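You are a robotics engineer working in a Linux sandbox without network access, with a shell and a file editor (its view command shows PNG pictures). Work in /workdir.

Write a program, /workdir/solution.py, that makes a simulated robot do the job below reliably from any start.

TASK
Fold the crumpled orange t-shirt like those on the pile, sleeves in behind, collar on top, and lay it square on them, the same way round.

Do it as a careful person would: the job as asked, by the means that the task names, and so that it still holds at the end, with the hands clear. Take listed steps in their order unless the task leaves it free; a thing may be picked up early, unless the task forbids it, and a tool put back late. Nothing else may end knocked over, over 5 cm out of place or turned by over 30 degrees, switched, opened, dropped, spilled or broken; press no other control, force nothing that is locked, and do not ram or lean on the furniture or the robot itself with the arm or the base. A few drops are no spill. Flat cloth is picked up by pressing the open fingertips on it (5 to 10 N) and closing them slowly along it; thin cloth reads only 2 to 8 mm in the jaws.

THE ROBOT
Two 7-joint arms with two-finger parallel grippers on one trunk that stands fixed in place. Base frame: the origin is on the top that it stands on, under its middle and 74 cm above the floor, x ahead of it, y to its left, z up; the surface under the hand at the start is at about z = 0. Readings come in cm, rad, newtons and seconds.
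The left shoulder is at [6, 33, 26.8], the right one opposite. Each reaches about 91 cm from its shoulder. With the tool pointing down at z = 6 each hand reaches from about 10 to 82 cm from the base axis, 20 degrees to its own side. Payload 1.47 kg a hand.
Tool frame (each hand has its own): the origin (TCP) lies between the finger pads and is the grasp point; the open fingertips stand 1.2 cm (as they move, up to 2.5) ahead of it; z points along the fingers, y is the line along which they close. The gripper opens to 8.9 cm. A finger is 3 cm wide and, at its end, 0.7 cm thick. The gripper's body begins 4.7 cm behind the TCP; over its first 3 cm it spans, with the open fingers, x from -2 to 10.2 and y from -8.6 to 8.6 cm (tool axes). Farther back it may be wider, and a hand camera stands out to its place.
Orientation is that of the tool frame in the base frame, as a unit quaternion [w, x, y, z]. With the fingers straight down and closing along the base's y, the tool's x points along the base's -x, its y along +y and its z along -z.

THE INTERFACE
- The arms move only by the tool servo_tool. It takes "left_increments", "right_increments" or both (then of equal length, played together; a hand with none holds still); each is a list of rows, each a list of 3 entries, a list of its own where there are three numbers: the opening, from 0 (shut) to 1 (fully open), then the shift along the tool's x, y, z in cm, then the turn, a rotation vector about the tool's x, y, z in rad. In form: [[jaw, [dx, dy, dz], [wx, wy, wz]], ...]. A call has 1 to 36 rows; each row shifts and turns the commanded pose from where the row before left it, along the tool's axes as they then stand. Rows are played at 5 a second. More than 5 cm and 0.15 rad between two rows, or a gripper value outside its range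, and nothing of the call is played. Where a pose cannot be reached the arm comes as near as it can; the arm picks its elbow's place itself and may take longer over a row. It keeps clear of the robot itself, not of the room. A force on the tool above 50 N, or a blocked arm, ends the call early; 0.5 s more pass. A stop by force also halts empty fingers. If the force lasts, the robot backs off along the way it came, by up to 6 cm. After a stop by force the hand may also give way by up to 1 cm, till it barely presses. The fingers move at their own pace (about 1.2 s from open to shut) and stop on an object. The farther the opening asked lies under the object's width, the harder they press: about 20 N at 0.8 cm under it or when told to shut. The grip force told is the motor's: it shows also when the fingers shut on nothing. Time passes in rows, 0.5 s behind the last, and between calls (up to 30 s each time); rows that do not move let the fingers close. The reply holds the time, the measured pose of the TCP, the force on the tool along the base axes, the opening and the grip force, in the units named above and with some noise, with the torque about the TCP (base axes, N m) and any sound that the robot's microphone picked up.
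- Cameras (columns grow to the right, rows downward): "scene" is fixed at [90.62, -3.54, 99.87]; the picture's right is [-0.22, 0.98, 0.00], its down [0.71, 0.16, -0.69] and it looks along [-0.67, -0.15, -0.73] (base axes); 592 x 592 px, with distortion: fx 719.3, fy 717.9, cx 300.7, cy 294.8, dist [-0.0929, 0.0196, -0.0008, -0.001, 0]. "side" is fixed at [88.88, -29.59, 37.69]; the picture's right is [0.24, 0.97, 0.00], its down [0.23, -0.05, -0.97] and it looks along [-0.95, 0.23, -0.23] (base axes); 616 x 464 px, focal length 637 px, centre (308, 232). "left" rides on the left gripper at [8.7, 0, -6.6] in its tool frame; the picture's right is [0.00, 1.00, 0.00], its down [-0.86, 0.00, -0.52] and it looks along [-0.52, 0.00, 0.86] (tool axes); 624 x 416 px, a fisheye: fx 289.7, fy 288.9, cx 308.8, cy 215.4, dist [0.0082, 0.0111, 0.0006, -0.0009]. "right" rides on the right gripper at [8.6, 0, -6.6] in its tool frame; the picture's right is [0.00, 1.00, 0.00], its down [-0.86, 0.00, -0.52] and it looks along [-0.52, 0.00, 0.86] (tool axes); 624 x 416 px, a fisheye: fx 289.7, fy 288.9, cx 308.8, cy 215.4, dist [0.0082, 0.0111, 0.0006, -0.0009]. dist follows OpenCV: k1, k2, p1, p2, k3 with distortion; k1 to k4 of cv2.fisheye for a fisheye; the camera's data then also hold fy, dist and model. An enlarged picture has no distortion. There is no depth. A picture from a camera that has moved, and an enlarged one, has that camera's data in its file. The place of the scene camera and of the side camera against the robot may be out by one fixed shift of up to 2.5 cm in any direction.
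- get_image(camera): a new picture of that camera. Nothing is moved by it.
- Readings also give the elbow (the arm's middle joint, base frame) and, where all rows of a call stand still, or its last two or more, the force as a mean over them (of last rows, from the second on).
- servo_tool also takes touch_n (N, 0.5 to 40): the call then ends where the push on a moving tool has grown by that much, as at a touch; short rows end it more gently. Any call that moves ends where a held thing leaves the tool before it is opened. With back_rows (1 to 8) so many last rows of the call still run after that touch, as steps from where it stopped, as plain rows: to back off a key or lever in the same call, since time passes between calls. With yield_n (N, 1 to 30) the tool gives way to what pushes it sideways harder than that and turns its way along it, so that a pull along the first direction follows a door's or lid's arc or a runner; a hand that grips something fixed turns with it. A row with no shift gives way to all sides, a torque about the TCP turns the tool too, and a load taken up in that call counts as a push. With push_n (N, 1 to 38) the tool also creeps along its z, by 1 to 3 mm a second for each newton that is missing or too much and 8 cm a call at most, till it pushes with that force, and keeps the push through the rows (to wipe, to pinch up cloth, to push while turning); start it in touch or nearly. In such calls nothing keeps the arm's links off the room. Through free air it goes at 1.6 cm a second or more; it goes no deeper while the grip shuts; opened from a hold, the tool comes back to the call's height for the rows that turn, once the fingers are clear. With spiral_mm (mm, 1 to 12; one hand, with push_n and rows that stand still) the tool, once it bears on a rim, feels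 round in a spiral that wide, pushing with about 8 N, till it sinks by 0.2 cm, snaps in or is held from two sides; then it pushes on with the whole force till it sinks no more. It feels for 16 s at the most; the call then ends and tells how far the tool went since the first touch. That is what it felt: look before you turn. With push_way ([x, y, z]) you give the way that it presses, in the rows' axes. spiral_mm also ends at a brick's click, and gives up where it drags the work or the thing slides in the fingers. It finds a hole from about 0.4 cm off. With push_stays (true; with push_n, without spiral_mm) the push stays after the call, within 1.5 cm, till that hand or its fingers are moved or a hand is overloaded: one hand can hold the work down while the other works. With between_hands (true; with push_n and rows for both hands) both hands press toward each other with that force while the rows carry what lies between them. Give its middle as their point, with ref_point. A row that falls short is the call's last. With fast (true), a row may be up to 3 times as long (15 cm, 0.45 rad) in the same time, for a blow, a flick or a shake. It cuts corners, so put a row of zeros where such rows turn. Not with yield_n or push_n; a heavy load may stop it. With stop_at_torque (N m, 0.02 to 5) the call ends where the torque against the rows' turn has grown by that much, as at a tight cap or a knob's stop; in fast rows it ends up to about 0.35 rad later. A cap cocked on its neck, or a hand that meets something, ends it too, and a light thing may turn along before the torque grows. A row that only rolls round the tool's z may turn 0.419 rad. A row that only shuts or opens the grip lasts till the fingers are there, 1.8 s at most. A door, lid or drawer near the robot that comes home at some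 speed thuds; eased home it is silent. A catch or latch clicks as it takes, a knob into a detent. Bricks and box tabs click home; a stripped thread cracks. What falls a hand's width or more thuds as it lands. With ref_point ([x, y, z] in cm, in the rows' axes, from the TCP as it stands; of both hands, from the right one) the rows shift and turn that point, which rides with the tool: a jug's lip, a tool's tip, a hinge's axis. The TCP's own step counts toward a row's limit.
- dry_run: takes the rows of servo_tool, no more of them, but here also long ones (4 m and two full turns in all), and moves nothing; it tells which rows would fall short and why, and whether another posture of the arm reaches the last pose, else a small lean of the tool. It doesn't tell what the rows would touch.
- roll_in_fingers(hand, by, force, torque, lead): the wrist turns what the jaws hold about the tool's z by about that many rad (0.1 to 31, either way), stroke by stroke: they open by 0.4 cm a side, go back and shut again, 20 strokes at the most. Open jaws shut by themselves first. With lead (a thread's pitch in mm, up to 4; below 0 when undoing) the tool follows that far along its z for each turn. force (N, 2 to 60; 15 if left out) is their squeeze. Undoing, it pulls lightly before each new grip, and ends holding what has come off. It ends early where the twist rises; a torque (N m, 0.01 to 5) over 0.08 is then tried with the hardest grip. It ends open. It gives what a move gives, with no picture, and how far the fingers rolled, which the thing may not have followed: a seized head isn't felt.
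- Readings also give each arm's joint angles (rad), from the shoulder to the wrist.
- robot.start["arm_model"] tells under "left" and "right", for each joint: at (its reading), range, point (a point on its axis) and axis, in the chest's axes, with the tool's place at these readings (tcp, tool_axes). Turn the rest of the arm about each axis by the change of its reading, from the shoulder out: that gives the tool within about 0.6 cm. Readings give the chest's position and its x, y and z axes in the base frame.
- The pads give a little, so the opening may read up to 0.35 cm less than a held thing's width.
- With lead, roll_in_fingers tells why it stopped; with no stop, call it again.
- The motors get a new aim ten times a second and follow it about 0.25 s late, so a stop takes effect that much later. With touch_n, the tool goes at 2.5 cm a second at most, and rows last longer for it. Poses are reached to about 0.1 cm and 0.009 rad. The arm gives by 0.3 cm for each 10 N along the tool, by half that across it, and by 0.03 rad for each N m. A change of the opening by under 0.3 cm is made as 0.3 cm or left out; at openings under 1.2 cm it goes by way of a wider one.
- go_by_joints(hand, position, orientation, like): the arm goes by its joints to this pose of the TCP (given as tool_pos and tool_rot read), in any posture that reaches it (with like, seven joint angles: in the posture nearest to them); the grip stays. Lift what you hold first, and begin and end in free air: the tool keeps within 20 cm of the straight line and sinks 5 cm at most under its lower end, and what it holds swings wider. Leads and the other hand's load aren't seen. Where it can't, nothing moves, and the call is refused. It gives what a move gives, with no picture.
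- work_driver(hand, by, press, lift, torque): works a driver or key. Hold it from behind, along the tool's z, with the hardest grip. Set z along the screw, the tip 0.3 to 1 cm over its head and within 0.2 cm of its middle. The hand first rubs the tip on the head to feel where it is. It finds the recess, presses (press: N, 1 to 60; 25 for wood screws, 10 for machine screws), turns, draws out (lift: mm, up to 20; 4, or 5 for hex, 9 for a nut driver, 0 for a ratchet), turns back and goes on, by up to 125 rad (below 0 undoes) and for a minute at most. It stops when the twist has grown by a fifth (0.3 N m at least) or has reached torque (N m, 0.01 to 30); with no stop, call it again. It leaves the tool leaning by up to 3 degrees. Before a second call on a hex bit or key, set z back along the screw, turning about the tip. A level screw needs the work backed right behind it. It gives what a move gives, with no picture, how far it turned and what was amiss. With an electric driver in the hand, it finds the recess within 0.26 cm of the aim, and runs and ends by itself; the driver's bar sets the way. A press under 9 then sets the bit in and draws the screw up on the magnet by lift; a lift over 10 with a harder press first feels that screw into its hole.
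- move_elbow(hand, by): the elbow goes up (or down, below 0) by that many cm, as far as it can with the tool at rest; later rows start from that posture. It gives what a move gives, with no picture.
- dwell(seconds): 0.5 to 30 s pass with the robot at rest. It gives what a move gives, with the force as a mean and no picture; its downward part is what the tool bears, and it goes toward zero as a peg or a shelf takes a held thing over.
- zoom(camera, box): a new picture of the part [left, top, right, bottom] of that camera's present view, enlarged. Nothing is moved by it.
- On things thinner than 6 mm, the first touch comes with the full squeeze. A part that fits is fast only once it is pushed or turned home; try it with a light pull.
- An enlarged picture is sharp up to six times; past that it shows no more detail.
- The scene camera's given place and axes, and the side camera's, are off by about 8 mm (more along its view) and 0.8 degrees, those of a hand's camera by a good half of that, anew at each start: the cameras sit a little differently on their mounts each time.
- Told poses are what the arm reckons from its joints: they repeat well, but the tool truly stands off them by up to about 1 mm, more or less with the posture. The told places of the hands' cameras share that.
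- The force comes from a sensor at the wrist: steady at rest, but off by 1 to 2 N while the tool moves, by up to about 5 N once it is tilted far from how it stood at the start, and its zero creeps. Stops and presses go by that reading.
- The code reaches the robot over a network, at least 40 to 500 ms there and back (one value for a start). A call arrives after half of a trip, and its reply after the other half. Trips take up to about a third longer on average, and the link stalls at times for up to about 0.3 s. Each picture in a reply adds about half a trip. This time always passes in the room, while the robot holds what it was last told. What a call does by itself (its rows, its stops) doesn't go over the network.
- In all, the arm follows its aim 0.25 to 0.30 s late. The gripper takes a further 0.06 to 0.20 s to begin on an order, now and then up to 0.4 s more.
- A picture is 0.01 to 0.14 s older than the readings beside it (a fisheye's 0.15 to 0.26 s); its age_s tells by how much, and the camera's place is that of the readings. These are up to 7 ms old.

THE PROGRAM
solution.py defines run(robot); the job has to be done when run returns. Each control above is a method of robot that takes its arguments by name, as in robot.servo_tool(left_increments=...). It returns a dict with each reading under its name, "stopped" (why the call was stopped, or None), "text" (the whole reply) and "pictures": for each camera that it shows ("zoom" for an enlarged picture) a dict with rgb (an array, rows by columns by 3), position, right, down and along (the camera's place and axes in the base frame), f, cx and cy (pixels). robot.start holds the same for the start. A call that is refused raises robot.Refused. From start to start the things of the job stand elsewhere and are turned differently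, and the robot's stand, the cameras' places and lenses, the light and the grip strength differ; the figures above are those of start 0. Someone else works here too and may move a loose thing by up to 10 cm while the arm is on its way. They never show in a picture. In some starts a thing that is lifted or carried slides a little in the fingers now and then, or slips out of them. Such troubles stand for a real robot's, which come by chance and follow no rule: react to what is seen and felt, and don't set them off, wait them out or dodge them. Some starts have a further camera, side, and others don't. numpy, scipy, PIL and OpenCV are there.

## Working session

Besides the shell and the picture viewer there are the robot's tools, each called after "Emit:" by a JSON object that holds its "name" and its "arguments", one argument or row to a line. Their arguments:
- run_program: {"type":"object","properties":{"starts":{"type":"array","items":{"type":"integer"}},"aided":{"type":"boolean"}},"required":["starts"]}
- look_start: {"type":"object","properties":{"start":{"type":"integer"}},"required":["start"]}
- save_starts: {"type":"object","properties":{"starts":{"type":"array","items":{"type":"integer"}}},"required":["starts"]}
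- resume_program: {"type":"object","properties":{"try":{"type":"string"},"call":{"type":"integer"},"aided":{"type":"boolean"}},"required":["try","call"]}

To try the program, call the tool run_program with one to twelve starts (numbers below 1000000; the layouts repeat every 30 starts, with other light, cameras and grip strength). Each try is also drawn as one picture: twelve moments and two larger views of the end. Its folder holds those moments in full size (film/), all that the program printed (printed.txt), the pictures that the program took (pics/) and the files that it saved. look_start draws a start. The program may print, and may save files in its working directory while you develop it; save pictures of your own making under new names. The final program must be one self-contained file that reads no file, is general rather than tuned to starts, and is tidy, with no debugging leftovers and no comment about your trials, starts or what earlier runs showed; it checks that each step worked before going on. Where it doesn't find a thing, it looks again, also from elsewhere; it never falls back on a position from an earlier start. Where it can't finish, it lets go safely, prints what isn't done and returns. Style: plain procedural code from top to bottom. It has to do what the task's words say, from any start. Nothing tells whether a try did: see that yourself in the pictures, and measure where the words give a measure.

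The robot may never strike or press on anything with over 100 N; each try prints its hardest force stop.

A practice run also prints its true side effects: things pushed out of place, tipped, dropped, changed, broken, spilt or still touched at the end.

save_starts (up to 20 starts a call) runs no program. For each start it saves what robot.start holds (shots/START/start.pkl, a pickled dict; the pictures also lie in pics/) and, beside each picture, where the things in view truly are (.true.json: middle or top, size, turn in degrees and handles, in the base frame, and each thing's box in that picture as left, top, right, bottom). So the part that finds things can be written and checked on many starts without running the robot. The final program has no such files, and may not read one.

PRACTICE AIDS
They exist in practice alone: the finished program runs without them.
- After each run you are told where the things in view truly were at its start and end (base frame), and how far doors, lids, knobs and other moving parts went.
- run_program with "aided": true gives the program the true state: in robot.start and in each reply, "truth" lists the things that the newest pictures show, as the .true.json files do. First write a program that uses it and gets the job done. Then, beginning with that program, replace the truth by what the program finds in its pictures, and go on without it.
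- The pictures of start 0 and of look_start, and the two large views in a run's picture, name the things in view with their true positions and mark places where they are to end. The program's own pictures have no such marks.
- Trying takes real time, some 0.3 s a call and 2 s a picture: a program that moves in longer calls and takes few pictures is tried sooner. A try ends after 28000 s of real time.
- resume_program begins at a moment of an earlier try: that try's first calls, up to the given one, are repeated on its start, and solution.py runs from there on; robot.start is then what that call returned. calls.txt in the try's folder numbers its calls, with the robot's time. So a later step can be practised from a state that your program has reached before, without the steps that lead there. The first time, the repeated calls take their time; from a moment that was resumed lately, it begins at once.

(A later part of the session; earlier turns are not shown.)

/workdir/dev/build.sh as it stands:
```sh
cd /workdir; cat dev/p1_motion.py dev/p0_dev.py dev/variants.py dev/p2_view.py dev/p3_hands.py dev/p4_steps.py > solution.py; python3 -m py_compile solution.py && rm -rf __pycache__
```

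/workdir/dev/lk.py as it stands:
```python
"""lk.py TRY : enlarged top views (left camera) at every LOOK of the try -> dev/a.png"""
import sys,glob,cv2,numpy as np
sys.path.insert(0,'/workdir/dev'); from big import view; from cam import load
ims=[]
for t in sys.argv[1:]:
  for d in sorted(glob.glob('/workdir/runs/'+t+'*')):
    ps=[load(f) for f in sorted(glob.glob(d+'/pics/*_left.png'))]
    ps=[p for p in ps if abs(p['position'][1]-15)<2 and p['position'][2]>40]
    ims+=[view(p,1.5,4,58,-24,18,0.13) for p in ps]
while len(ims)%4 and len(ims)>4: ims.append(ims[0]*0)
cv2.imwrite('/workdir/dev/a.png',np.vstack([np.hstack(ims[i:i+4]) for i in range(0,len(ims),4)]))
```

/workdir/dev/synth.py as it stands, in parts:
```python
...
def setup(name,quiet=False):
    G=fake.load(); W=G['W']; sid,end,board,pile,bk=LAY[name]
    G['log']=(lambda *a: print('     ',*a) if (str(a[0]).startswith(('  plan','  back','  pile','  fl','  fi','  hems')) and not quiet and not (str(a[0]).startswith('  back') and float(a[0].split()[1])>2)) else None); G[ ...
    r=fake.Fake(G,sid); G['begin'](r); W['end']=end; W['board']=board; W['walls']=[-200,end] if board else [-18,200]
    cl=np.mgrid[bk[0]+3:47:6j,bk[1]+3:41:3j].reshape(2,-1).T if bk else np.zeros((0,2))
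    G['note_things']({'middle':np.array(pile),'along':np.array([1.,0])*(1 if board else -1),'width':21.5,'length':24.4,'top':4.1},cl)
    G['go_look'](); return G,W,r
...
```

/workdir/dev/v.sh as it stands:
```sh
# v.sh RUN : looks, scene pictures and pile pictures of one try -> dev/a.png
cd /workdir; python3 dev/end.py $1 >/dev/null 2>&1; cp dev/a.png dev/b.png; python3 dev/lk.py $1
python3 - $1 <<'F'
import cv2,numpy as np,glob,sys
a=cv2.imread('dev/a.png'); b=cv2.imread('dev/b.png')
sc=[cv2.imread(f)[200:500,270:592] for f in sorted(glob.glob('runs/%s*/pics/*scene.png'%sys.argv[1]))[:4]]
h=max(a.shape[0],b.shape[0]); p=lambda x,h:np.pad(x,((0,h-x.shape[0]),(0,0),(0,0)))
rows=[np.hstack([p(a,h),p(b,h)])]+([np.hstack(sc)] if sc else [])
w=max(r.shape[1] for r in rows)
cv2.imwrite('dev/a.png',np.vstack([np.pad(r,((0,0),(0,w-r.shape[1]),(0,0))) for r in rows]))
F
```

```bash
cd /workdir; cut -c1-330 runs/025_start27/log.txt | tail -50; tail -22 runs/025_start27/calls.txt | cut -c1-200
```

```text
[195.2    5]   back 5.0 it0 bend 0.0 
[196.9    7]     l [36.0, 15.0, 43.5, -0.3, 16.0, -0.0] g8.87 F[-0.2, -0.5, 0.0] r [36.1, -15.0, 43.5, 359.9, 16.1, 0.1] g8.84 F[0.2, 0.4, 0.1]
[196.9   13] LOOK 1 both_sides area 861 print 14 call 90 {'middle': [29.74, -1.29], 'along': [1.0, 0.07], 'width': 22.13, 'length': 43.67, 'fill': 0.89} {'own_corners': [[12.4, 1.2, 2.4], [10.7, -7.5, 2.0], [40.7, -3.5, 1.5], [43.3, 3.3, 2.5]], 'neck': [50.8, 0.3, 0.2], 'top_z': 5.2, 'lies_open': 0.49, 'centre': [29.8, -1.6, 0.9
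[196.9   14]   plan ['left', 'right'] room 2.7 cost 6.9 it8 bend 2.9  tilts [8, 10]
[202.8   21]     l [44.9, 9.0, 11.2, 184.0, -7.7, -0.3] g4.35 F[0.3, 0.3, 0.2] r [46.1, -9.5, 11.2, 183.9, 11.8, -0.3] g4.35 F[0.1, 0.3, 0.1]
[204.3   28]     l [44.9, 9.1, 2.6, 184.0, -8.9, -0.5] g4.35 F[0.2, 0.3, 0.0] r [46.2, -9.6, 2.6, 183.9, 10.7, 0.5] g4.35 F[0.5, 0.1, 0.6]
[206.8   46]     l [45.3, 9.1, 0.6, 183.9, -8.9, -0.4] g4.35 F[-0.3, 0.7, 1.0] r [45.8, -9.6, 0.6, 183.9, 10.5, 0.5] g4.35 F[-0.1, 0.5, 0.5]
[209.4   74]     l [45.4, 7.5, 0.6, 184.1, -9.7, 7.6] g0.72 F[0.1, 1.2, 2.8] r [45.7, -7.9, 0.6, 184.2, 10.9, -5.9] g0.49 F[0.0, 0.9, 2.4]
[211.8   98]     l [45.0, 7.7, 19.8, 183.5, -1.6, 24.8] g0.67 F[-0.3, 0.5, -0.5] r [46.0, -8.3, 19.9, 183.6, 1.8, -24.0] g0.43 F[0.0, 0.7, -0.2]
[211.8  104] lifted {'own_corners': [[22.3, 2.4, 2.3], [21.1, -6.3, 1.9], [42.5, -3.2, 15.2], [42.6, -1.7, 17.0]], 'neck': [50.1, 0.3, 18.3], 'top_z': 22.3, 'lies_open': 0.35, 'centre': [35.6, -0.8, 9.1]}
[215.5  135]     l [22.7, 6.2, 7.5, 148.1, 2.9, 23.9] g0.67 F[-0.5, 0.2, -0.1] r [23.9, -9.6, 7.4, 219.9, 6.1, -27.6] g0.43 F[0.0, 0.2, 0.3]
[215.5  140] low {'own_corners': [[22.0, 2.3, 1.9], [20.9, -6.4, 1.5], [19.3, -3.9, 2.0], [18.4, -1.8, 2.7]], 'neck': [26.3, -0.8, 3.7], 'top_z': 10.1, 'lies_open': 0.21, 'centre': [25.4, -1.4, 2.7]}
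[221.3  204]     l [20.1, 5.9, 3.5, 3.7, 3.3, 15.2] g0.64 F[-0.1, -0.5, 0.6] r [21.1, -10.0, 3.6, 364.0, 12.4, -15.0] g0.41 F[0.0, 0.7, 1.1]
[221.3  211] laid {'own_corners': [[21.8, 2.2, 1.5], [20.5, -6.5, 1.2], [19.5, -3.9, 1.7], [17.9, -1.2, 1.1]], 'neck': [15.9, -2.1, 2.8], 'top_z': 6.4, 'lies_open': 0.24, 'centre': [25.0, -1.5, 1.7]}
[221.3  211]   plan release 3.0 it1 bend 0.6 
[224.6  239]     l [20.4, 8.1, 11.5, 3.8, 12.1, 8.5] g3.97 F[-0.2, -0.6, 0.0] r [21.3, -12.5, 11.6, 363.7, 12.2, -14.8] g4.00 F[0.4, 0.2, 0.2]
[224.6  239]   back 3.5 it0 bend 0.0 
[227.0  248]     l [36.0, 15.1, 43.5, 0.3, 15.7, 0.3] g8.84 F[-0.2, -0.7, 0.1] r [36.1, -15.0, 43.5, 360.3, 15.9, 0.0] g8.87 F[0.3, -0.1, 0.0]
[228.6  255] LOOK 2 halved area 484 print 0 call 105 {'middle': [25.53, -1.96], 'along': [-0.07, 1.0], 'width': 21.86, 'length': 27.09, 'fill': 0.82} {'own_corners': [[21.9, 2.5, 1.7], [20.3, -8.1, 2.1], [19.3, -6.1, 1.3], [17.8, -0.8, 1.0]], 'neck': [16.6, -3.1, 0.2], 'top_z': 5.7, 'lies_open': 0.27, 'centre': [24.9, -1.7, 1.8]
[228.6  255]   back 5.0 it0 bend 0.0 
[231.7  257]     l [36.0, 15.0, 43.5, -0.2, 16.0, 0.1] g8.84 F[-0.1, -0.6, 0.0] r [36.0, -15.0, 43.5, 359.9, 16.0, -0.0] g8.87 F[-0.3, 0.0, 0.1]
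[231.7  257]   free 15.357467651367188 42.01163760482915 21.857467651367188
[231.7  257]   plan ['left', 'right'] room 2.7 cost 0.8 it1 bend 1.2  tilts [0, 0]
[235.8  265]     l [20.3, 9.5, 11.3, 184.4, 12.8, -4.0] g4.55 F[-0.4, -0.1, 0.3] r [21.9, -13.6, 11.4, 363.9, 0.3, -0.1] g4.61 F[-0.2, 0.2, 0.6]
[237.4  273]     l [20.2, 9.0, 2.3, 184.0, 0.6, 0.5] g4.55 F[0.0, -0.3, 0.5] r [21.9, -13.6, 2.3, 364.4, 0.5, -0.1] g4.61 F[-0.2, -0.1, 0.7]
[239.8  296]     l [20.3, 8.9, 1.4, 184.1, 0.4, 0.8] g4.55 F[0.0, 0.1, 4.7] r [21.9, -13.6, 1.4, 364.5, 0.4, -0.3] g4.64 F[-0.2, 0.7, 3.6]
[244.3  348]     l [20.4, 7.3, 1.0, 184.3, -1.4, 25.4] g0.61 F[-1.2, 1.2, 5.3] r [21.7, -11.8, 1.0, 364.3, 2.2, -24.9] g0.55 F[-0.4, 0.6, 2.5]
[249.4  409]     l [43.5, 42.0, 25.4, 182.2, 29.4, 18.8] g0.49 F[-0.9, -5.7, -0.3] r [42.4, 19.6, 25.7, 362.3, 17.2, -26.0] g0.55 F[0.6, 5.0, 0.2]
[249.4  409]     !! right hand out of reach, approached as far as the arm can: row 20 (row 20: joint 1 at its end (1 is at the shoulder); short by 3.5 cm and 0.035 rad)
[249.4  409]   plan release 0.4 it0 bend 0.0 Rjoints 0.4@0
[251.9  436]     l [43.6, 45.1, 33.4, 181.8, 29.4, 18.4] g3.97 F[-0.6, -0.5, -0.2] r [42.3, 16.4, 33.6, 362.1, 17.3, -25.5] g3.97 F[0.3, -0.1, 0.3]
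[251.9  436]   back 5.0 it0 bend 0.0 
[255.8  440]     l [36.1, 15.0, 43.7, -0.1, 16.1, 0.2] g8.84 F[-0.3, -0.5, 0.2] r [36.0, -15.0, 43.5, 360.0, 16.2, -0.2] g8.84 F[0.0, 0.3, 0.3]
[259.0  444]   pile look 5.0 it0 bend 0.0  [33. 40. 37. 30. 14.  8.  1.]
[261.6  447]     l [33.2, 40.1, 36.9, 29.8, 13.9, 8.2] g8.84 F[-0.6, -0.3, 0.1] r [36.0, -15.0, 43.5, 359.9, 15.7, 0.1] g8.84 F[0.1, 0.0, 0.0]
[266.0  454]     l [38.9, 30.0, 37.0, 30.3, 13.9, 7.9] g8.84 F[-0.5, -0.3, 0.0] r [36.0, -15.0, 43.5, 359.9, 16.3, 0.1] g8.84 F[0.2, 0.2, 0.3]
[267.5  458] pile None
99 221.3 s servo_tool
100 221.8 s get_image
101 224.6 s servo_tool
102 227.0 s servo_tool
103 228.6 s go_by_joints
104 229.1 s get_image
105 229.8 s get_image
106 231.7 s servo_tool
107 235.8 s servo_tool
108 237.4 s servo_tool
109 239.8 s servo_tool
110 244.3 s servo_tool
111 249.4 s servo_tool
112 251.9 s servo_tool
113 255.8 s servo_tool
114 259.0 s go_by_joints
115 261.6 s servo_tool
116 263.1 s dwell
117 263.6 s get_image
118 266.0 s servo_tool
119 267.5 s dwell
120 267.9 s get_image
```

```bash
cd /workdir; sh dev/v.sh 023; cp dev/a.png dev/c.png; sh dev/v.sh 025
```

```text
(no output)
```

View /workdir/dev/c.png

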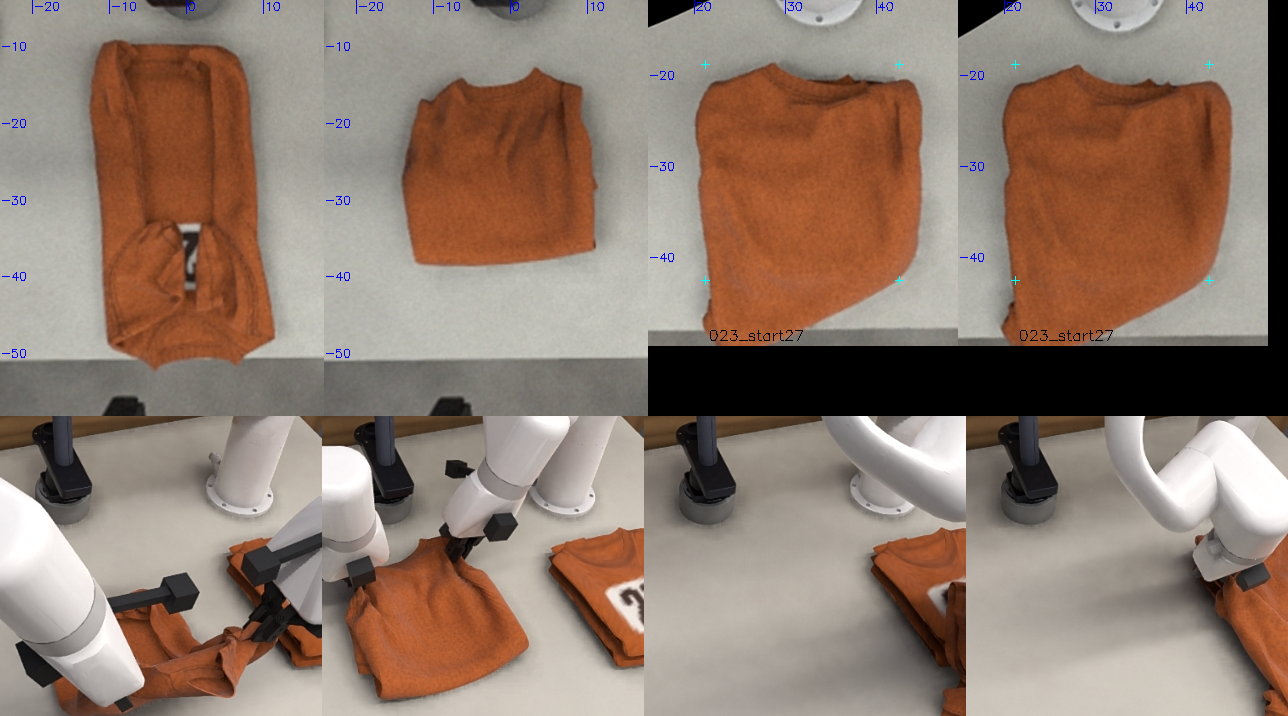

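View /workdir/dev/a.png

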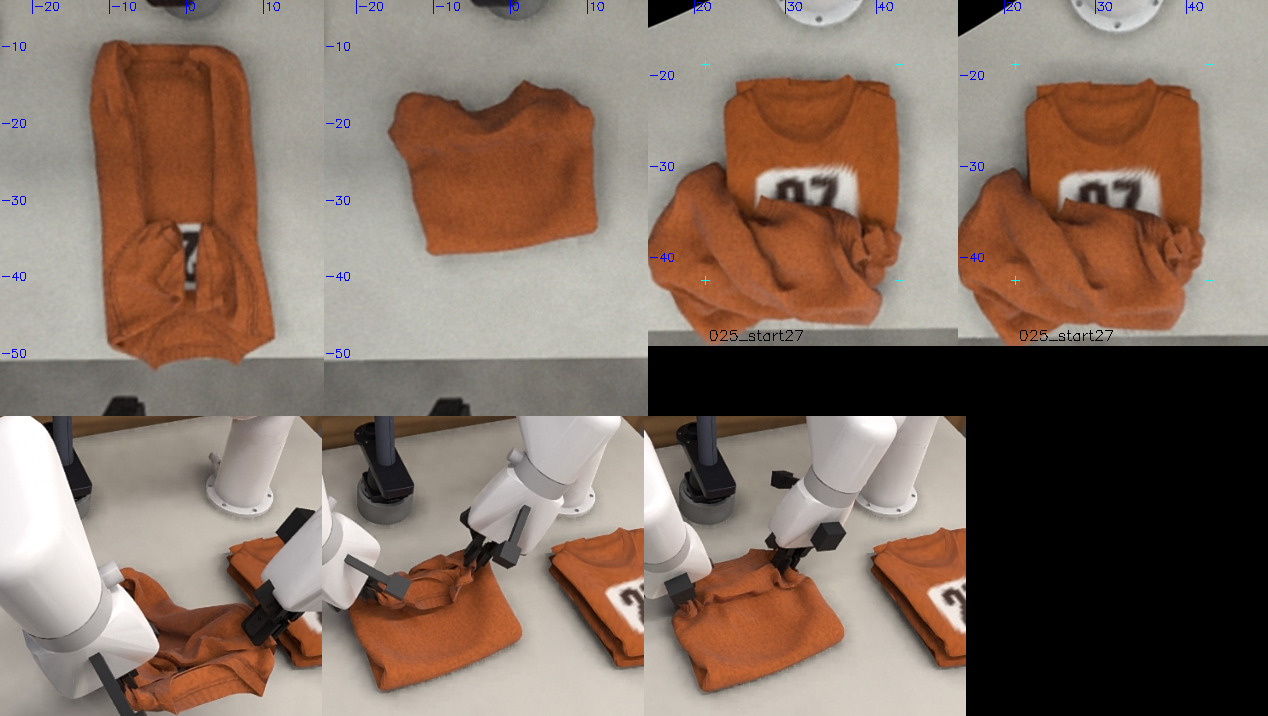

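```bash
cd /workdir; echo > dev/variants.py; sh dev/build.sh; cat > /tmp/j.py <<'E'
import sys; sys.path.insert(0,'/workdir/dev')
import synth,numpy as np,json,glob
G,W,r=synth.setup('A32',True)
print({h:np.round(W['arm'][h]['range'],2).tolist() for h in G['HANDS']})
print(G['joints']('right'))
path=np.array([[21.9,-13.6,11.4,363.9,.3,-.1,.5],[21.9,-13.6,2.3,364.4,.5,-.1,.5],[21.7,-11.8,1,364.3,2.2,-24.9,0],[23,-11.8,9,364,25,-18,0],[29,-11,24,364,25,-18,0],[32,-3,27,363,25,-18,0],[43.5,22.6,25.7,362.3,17.2,-26,0]])
p=G['spread']('right',path[None],[6,2,3,3,4,4,6]); q,m=G['follow']('right',G['joints']('right'),p)
np.set_printoptions(precision=2,suppress=True,linewidth=200); print(np.c_[p[0,:,:6],q[0],m[0]])
E
python3 /tmp/j.py; ls runs/025_start27 runs/025_start27/pics; cat runs/025_start27/pics/*right.json | head -c 900
```

```text
{'left': [[-3.05, 3.05], [-2.02, 2.06], [-3.05, 3.05], [-0.05, 3.16], [-3.05, 3.05], [-1.66, 3.11], [-3.05, 3.05]], 'right': [[-3.05, 3.05], [-2.02, 2.06], [-3.05, 3.05], [-0.05, 3.16], [-3.05, 3.05], [-1.66, 3.11], [-3.05, 3.05]]}
[ 0.4455495  -0.09503293 -0.00781068  1.44854156  0.13048639  2.03863088
 -2.65951167]
[[ 33.65 -14.77  38.15 360.65  13.38  -0.02   0.46  -0.27   0.02   1.78   0.12   1.83  -2.65   0.  ]
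 [ 31.3  -14.53  32.8  361.3   10.77  -0.03   0.48  -0.41   0.05   2.06   0.11   1.65  -2.64   0.  ]
 [ 28.95 -14.3   27.45 361.95   8.15  -0.05   0.5   -0.52   0.09   2.3    0.12   1.48  -2.62   0.  ]
 [ 26.6  -14.07  22.1  362.6    5.53  -0.07   0.52  -0.62   0.13   2.52   0.14   1.31  -2.6    0.  ]
 [ 24.25 -13.83  16.75 363.25   2.92  -0.08   0.56  -0.69   0.2    2.72   0.17   1.14  -2.56   0.  ]
 [ 21.9  -13.6   11.4  363.9    0.3   -0.1    0.62  -0.71   0.28   2.89   0.23   0.95  -2.51   0.  ]
 [ 21.9  -13.6    6.85 364.15   0.4   -0.1    0.62  -0.57   0.31   2.96   0.25   0.75  -2.52   0.  ]
 [ 21.9  -13.6    2.3  364.4    0.5   -0.1    0.61  -0.37   0.34   3.     0.27   0.51  -2.52   0.  ]
 [ 21.83 -13.     1.87 364.37   1.07  -8.37   0.75  -0.38   0.18   3.07   0.48   0.37  -2.74   0.  ]
 [ 21.77 -12.4    1.43 364.33   1.63 -16.63   0.99  -0.36  -0.08   3.11   0.79   0.24  -3.06   0.  ]
 [ 21.7  -11.8    1.   364.3    2.2  -24.9    1.39  -0.35  -0.51   3.09   1.26   0.14  -3.58   0.01]
 [ 22.13 -11.8    3.67 364.2    9.8  -22.6    0.86  -0.4   -0.18   3.04   0.76   0.5   -3.2    0.05]
 [ 22.57 -11.8    6.33 364.1   17.4  -20.3    0.74  -0.38  -0.18   2.9    0.59   0.77  -3.1    0.  ]
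 [ 23.   -11.8    9.   364.    25.   -18.     0.71  -0.31  -0.21   2.75   0.51   1.    -3.04   0.  ]
 [ 24.5  -11.6   12.75 364.    25.   -18.     0.69  -0.35  -0.22   2.66   0.45   1.12  -2.98   0.  ]
 [ 26.   -11.4   16.5  364.    25.   -18.     0.68  -0.37  -0.22   2.56   0.42   1.23  -2.93   0.  ]
 [ 27.5  -11.2   20.25 364.    25.   -18.     0.67  -0.37  -0.23   2.45   0.4    1.34  -2.9    0.  ]
 [ 29.   -11.    24.   364.    25.   -18.     0.67  -0.35  -0.24   2.32   0.39   1.44  -2.87   0.  ]
 [ 29.75  -9.    24.75 363.75  25.   -18.     0.69  -0.3   -0.23   2.26   0.41   1.44  -2.84   0.  ]
 [ 30.5   -7.    25.5  363.5   25.   -18.     0.71  -0.25  -0.21   2.2    0.43   1.44  -2.81   0.  ]
 [ 31.25  -5.    26.25 363.25  25.   -18.     0.72  -0.2   -0.2    2.13   0.45   1.45  -2.78   0.  ]
 [ 32.    -3.    27.   363.    25.   -18.     0.73  -0.15  -0.18   2.06   0.47   1.46  -2.75   0.  ]
 [ 33.92   1.27  26.78 362.88  23.7  -19.33   0.76  -0.04  -0.16   1.96   0.51   1.41  -2.73   0.  ]
 [ 35.83   5.53  26.57 362.77  22.4  -20.67   0.78   0.07  -0.14   1.85   0.54   1.36  -2.7    0.  ]
 [ 37.75   9.8   26.35 362.65  21.1  -22.     0.8    0.18  -0.12   1.73   0.57   1.33  -2.67   0.  ]
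 [ 39.67  14.07  26.13 362.53  19.8  -23.33   0.82   0.3   -0.1    1.58   0.59   1.3   -2.64   0.  ]
 [ 41.58  18.33  25.92 362.42  18.5  -24.67   0.83   0.43  -0.09   1.41   0.6    1.29  -2.6    0.  ]
 [ 43.5   22.6   25.7  362.3   17.2  -26.     0.84   0.58  -0.08   1.21   0.6    1.29  -2.56   0.  ]]
runs/025_start27:
calls.txt
film
film.png
log.txt
pics
printed.txt
solution.py
state01.pkl
state02.pkl
v01_both_sides.png
v02_halved.png
v03_pile.png

runs/025_start27/pics:
119_left.json
119_left.png
120_right.json
120_right.png
127_scene.json
127_scene.png
129_scene.json
129_scene.png
131_scene.json
131_scene.png
135_left.json
135_left.png
136_right.json
136_right.png
151_left.json
151_left.png
154_left.json
154_left.png
{"position": [30.12, -14.92, 54.57], "right": [-0.001, 1.0, -0.0023], "down": [0.9659, 0.0017, 0.2588], "along": [0.2588, -0.002, -0.9659], "f": 289.7, "cx": 308.8, "cy": 215.4, "fy": 288.9, "dist": [0.0082, 0.0111, 0.0006, -0.0009], "model": "fisheye", "age_s": 0.205}{"position": [30.1, -14.96, 54.55], "right": [-0.0094, 1.0, -0.0013], "down": [0.9653, 0.0093, 0.2612], "along": [0.2612, 0.0011, -0.9653], "f": 289.7, "cx": 308.8, "cy": 215.4, "fy": 288.9, "dist": [0.0082, 0.0111, 0.0006, -0.0009], "model": "fisheye", "age_s": 0.184}
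```

```bash
cd /workdir; cut -c1-300 runs/023_start27/log.txt | grep -v "back " | head -34; grep -n '"shares"\|"slide"\|"collar half"' runs/023_start27/solution.py | cut -c1-260; sed -n '/^def fold_in_half/,/^def moving/p' runs/023_start27/solution.py
```

```text
[196.9    7]     l [36.0, 15.0, 43.5, -0.3, 16.0, -0.0] g8.87 F[-0.2, -0.5, 0.0] r [36.1, -15.0, 43.5, 359.9, 16.1, 0.1] g8.84 F[0.2, 0.4, 0.1]
[196.9   13] LOOK 1 both_sides area 861 print 14 call 90 {'middle': [29.74, -1.29], 'along': [1.0, 0.07], 'width': 22.13, 'length': 43.67, 'fill': 0.89} {'own_corners': [[12.4, 1.2, 2.4], [10.7, -7.5, 2.0], [40.7, -3.5, 1.5], [43.3, 3.3, 2.5]], 'neck': [50.8, 0.3, 0.2], 'top_z': 5.2, 'lies_open': 0.
[196.9   13]   plan ['left', 'right'] room 2.7 cost 6.8 it1 bend 0.1  tilts [0, 0]
[203.5   20]     l [44.9, 9.3, 11.3, 184.2, 0.1, 0.0] g4.00 F[0.0, 0.0, 0.0] r [46.1, -9.7, 11.3, 184.0, -0.3, -0.2] g3.97 F[-0.2, 0.1, 0.3]
[205.0   26]     l [44.9, 9.2, 2.2, 183.7, 0.0, -0.1] g4.00 F[0.1, 0.1, 0.1] r [46.2, -9.8, 2.3, 183.9, 0.1, 0.0] g4.00 F[-0.1, 0.2, 0.5]
[207.4   39]     l [45.0, 9.2, 0.4, 183.6, -0.1, 0.1] g4.00 F[-0.6, 0.5, 3.4] r [46.2, -9.8, 0.4, 183.9, 0.1, -0.1] g4.00 F[-0.4, 0.0, 1.6]
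[210.0   60]     l [45.1, 7.8, 0.4, 183.6, -0.7, 9.0] g0.64 F[-0.3, 0.7, 4.0] r [46.1, -8.4, 0.4, 183.8, 0.8, -9.8] g0.43 F[-0.1, -0.1, 3.0]
[213.4   92]     l [44.8, 8.1, 19.7, 93.8, -1.6, 24.8] g0.61 F[-0.3, -0.3, -0.5] r [46.0, -8.6, 19.8, 274.0, 1.8, -24.9] g0.43 F[0.3, 1.2, -0.1]
[213.4   97] lifted {'own_corners': [[26.8, 3.0, 2.3], [25.1, -5.8, 1.8], [40.1, -6.4, 12.1], [39.6, 4.6, 10.4]], 'neck': [51.3, 0.5, 21.0], 'top_z': 23.4, 'lies_open': 0.32, 'centre': [38.6, -0.8, 8.6]}
[217.9  135]     l [17.5, 6.1, 3.5, 4.0, 5.9, 14.9] g0.52 F[0.1, 0.1, -0.1] r [18.7, -10.4, 3.6, 363.7, 12.1, -7.8] g0.43 F[0.6, 0.0, 0.5]
[217.9  140] laid {'own_corners': [[24.3, 2.4, 2.3], [22.9, -5.8, 1.6], [26.6, -10.3, 1.6], [26.5, 6.4, 1.9]], 'neck': [13.8, -2.0, 0.2], 'top_z': 6.2, 'lies_open': 0.3, 'centre': [26.6, -1.5, 1.9]}
[217.9  140]   plan release 1.5 it1 bend 2.4 Lwalls 1.9@6 Rself 1.5@1
[221.3  164]     l [18.3, 7.7, 11.5, 3.9, 11.5, 5.1] g4.00 F[0.1, -0.3, -0.1] r [16.4, -14.9, 11.5, 364.1, 21.8, -2.5] g4.03 F[-0.3, 0.3, 0.0]
[224.3  169]     l [35.8, 14.9, 43.6, 0.1, 15.6, -0.1] g8.84 F[-0.1, -0.6, 0.0] r [36.1, -14.9, 43.5, 360.0, 16.1, 0.3] g8.87 F[-0.2, 0.4, 0.4]
[230.1  183] LOOK 2 halved area 560 print 0 call 104 {'middle': [25.61, -1.59], 'along': [-0.1, 1.0], 'width': 25.08, 'length': 25.82, 'fill': 0.87} {'own_corners': [[24.4, 2.5, 2.3], [23.0, -5.8, 1.6], [26.7, -10.3, 1.6], [26.6, 6.5, 1.9]], 'neck': [13.8, -2.2, 0.2], 'top_z': 5.2, 'lies_open': 0.31
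[233.2  185]     l [36.0, 15.1, 43.5, 0.1, 16.2, 0.4] g8.84 F[-0.1, -0.6, -0.1] r [36.0, -15.0, 43.5, 359.7, 16.0, -0.2] g8.87 F[0.3, 0.3, 0.1]
[233.2  186]   plan ['left', 'right'] room 2.8 cost 0.6 it1 bend 1.2  tilts [0, 0]
[237.4  192]     l [21.2, 9.2, 11.1, 185.6, 11.1, -4.2] g4.61 F[-0.1, -0.6, -0.1] r [23.1, -12.5, 11.3, 366.1, 0.5, 0.6] g4.61 F[0.1, 0.0, 0.2]
[239.0  197]     l [21.2, 8.9, 2.4, 185.6, -0.7, 0.4] g4.61 F[0.0, 0.0, 0.2] r [23.3, -12.2, 2.3, 365.4, 0.2, -0.1] g4.61 F[-0.1, 0.0, 1.0]
[241.4  221]     l [21.3, 8.8, 1.1, 185.6, -1.1, 0.4] g4.61 F[-0.9, -0.2, 3.2] r [23.3, -12.2, 1.3, 365.4, 0.1, -0.2] g4.61 F[0.3, 0.0, 3.0]
[244.2  253]     l [21.4, 7.1, 0.8, 185.3, -3.6, 25.0] g0.67 F[-0.5, 1.1, 1.3] r [23.1, -10.5, 1.0, 365.6, 2.6, -24.9] g0.52 F[-0.2, 0.2, 1.7]
[249.7  306]     l [43.3, 41.6, 25.7, 182.2, 19.5, 18.8] g0.64 F[-0.8, -0.8, -0.3] r [44.0, 23.2, 25.7, 361.8, 15.5, -27.1] g0.49 F[-0.1, 0.4, -0.1]
[249.7  311] over pile {'own_corners': [[32.3, 29.8, 5.1], [46.8, 22.1, 1.1], [45.8, 23.8, 22.4], [43.1, 40.4, 20.1]], 'neck': [36.6, 33.3, 20.6], 'top_z': 29.2, 'lies_open': 0.22, 'centre': [45.3, 30.8, 16.3]}
[254.6  351]     l [26.6, 41.1, 7.0, 182.2, 19.5, 18.8] g0.64 F[-0.5, -0.3, 0.0] r [27.1, 22.7, 7.0, 362.1, 20.6, -17.4] g0.49 F[0.4, 0.4, 0.2]
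[256.6  371]     l [26.7, 41.2, 5.3, 182.2, 19.4, 18.9] g0.64 F[-0.8, -0.4, 2.0] r [27.2, 22.8, 5.4, 362.1, 20.6, -17.4] g0.49 F[0.1, 0.2, 1.3]
[256.6  371]     !! stopped in row 4 (left hand): the force on the tool changed by as much as was asked; the commanded pose now lies on the row's line, as far along as th
[256.6  377] on pile {'own_corners': [[31.5, 30.1, 4.5], [46.7, 21.2, 0.9], [31.9, 23.2, 4.2], [30.8, 40.2, 4.2]], 'neck': [20.2, 33.1, 4.3], 'top_z': 8.9, 'lies_open': 0.39, 'centre': [35.8, 30.8, 4.2]}
[256.6  377]   plan release 5.0 it0 bend 0.0 
[259.7  400]     l [26.5, 44.1, 13.3, 182.2, 19.2, 18.8] g4.03 F[-0.1, -0.5, 0.0] r [27.2, 19.8, 13.4, 362.1, 20.6, -17.4] g4.00 F[0.1, 0.4, 0.3]
[263.9  405]     l [35.9, 14.9, 43.5, -0.3, 16.1, -0.3] g8.87 F[-0.3, -0.4, -0.1] r [36.0, -14.9, 43.5, 359.7, 16.2, -0.0] g8.84 F[0.1, 0.2, 0.4]
[267.0  408]   pile look 5.0 it0 bend 0.0  [33. 40. 37. 30. 14.  8.  1.]
[269.6  411]     l [33.1, 40.1, 36.9, 29.7, 14.1, 8.0] g8.87 F[-0.3, -0.5, -0.1] r [36.0, -15.1, 43.5, 359.8, 16.1, -0.0] g8.84 F[0.2, 0.4, 0.5]
[273.3  418]     l [39.1, 29.7, 37.0, 30.2, 13.7, 8.1] g8.87 F[-0.6, -0.2, 0.0] r [36.0, -15.1, 43.5, 359.8, 16.1, -0.1] g8.84 F[0.4, 0.3, 0.2]
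[274.7  422] pile None
293:     "collar first": 1, "collar half": 23.5, "half margin": 0.6, "half drop": 3.5, "half wipe": 2.5, "packet margin": 0.5, "packet wipe": 3,
294:     "half cost": [8, 4, 0], "packet cost": [2, 0.5, 0], "inset": 2.0, "push lean": 12, "slide": 7.5, "lift": 20, "taut": 0.3, "pile y": 43,
1134:        grips, reach = side_grips(cloth, middle, across, P["half"]), P["collar half"] - back
1135:        path = [(0, 0.45 * P["lift"], 0.2), (0, P["lift"], 0.5), (P["slide"] - 0.9 * reach, 2 + 0.85 * reach, 0.6),
1136:                (P["slide"] - 1.6 * reach, 2.5 + 0.55 * reach, 0.85), (P["slide"] - 2 * reach, P["half drop"], 1)]
def fold_in_half(cloth, strip):
    """Folds the strip's collar half onto its hem half. The hands roll by half a turn, so that the collar lands flat."""
    along, tries = strip["along"], []
    across = normal(along) * np.sign(along[0])
    for back in P["half back"]:
        middle = strip["middle"] + (strip["length"] / 2 - back) * along
        grips, reach = side_grips(cloth, middle, across, P["half"]), P["collar half"] - back
        path = [(0, 0.45 * P["lift"], 0.2), (0, P["lift"], 0.5), (P["slide"] - 0.9 * reach, 2 + 0.85 * reach, 0.6),
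                (P["slide"] - 1.6 * reach, 2.5 + 0.55 * reach, 0.85), (P["slide"] - 2 * reach, P["half drop"], 1)]
        stations = {}
        for hand, grip in grips.items():
            out, roll = -grip["way"], 180 * np.sign(normal(along) @ grip["way"])
            stations[hand] = [[*(grip["end"] + ahead * along + P["half taut"] * out), z, share * roll, *(P["half lean"] * out)]
                              for ahead, z, share in path]
        tries.append((back + 5 * max(out_of_bounds(grip["start"]) for grip in grips.values()), grips, stations))
    chosen = best_plan(tries)
    if chosen:
        if pinch(chosen):
            carry(chosen, 0, 2, step=3, turn=8)
            log("lifted", truth_now())  #DEV
            carry(chosen, 2, step=3, turn=8)
            log("laid", truth_now())  #DEV
        release_sides(P["half wipe"])
    return chosen is not None


def moving_tries(cloth, packet, fold_at, along, level):
```

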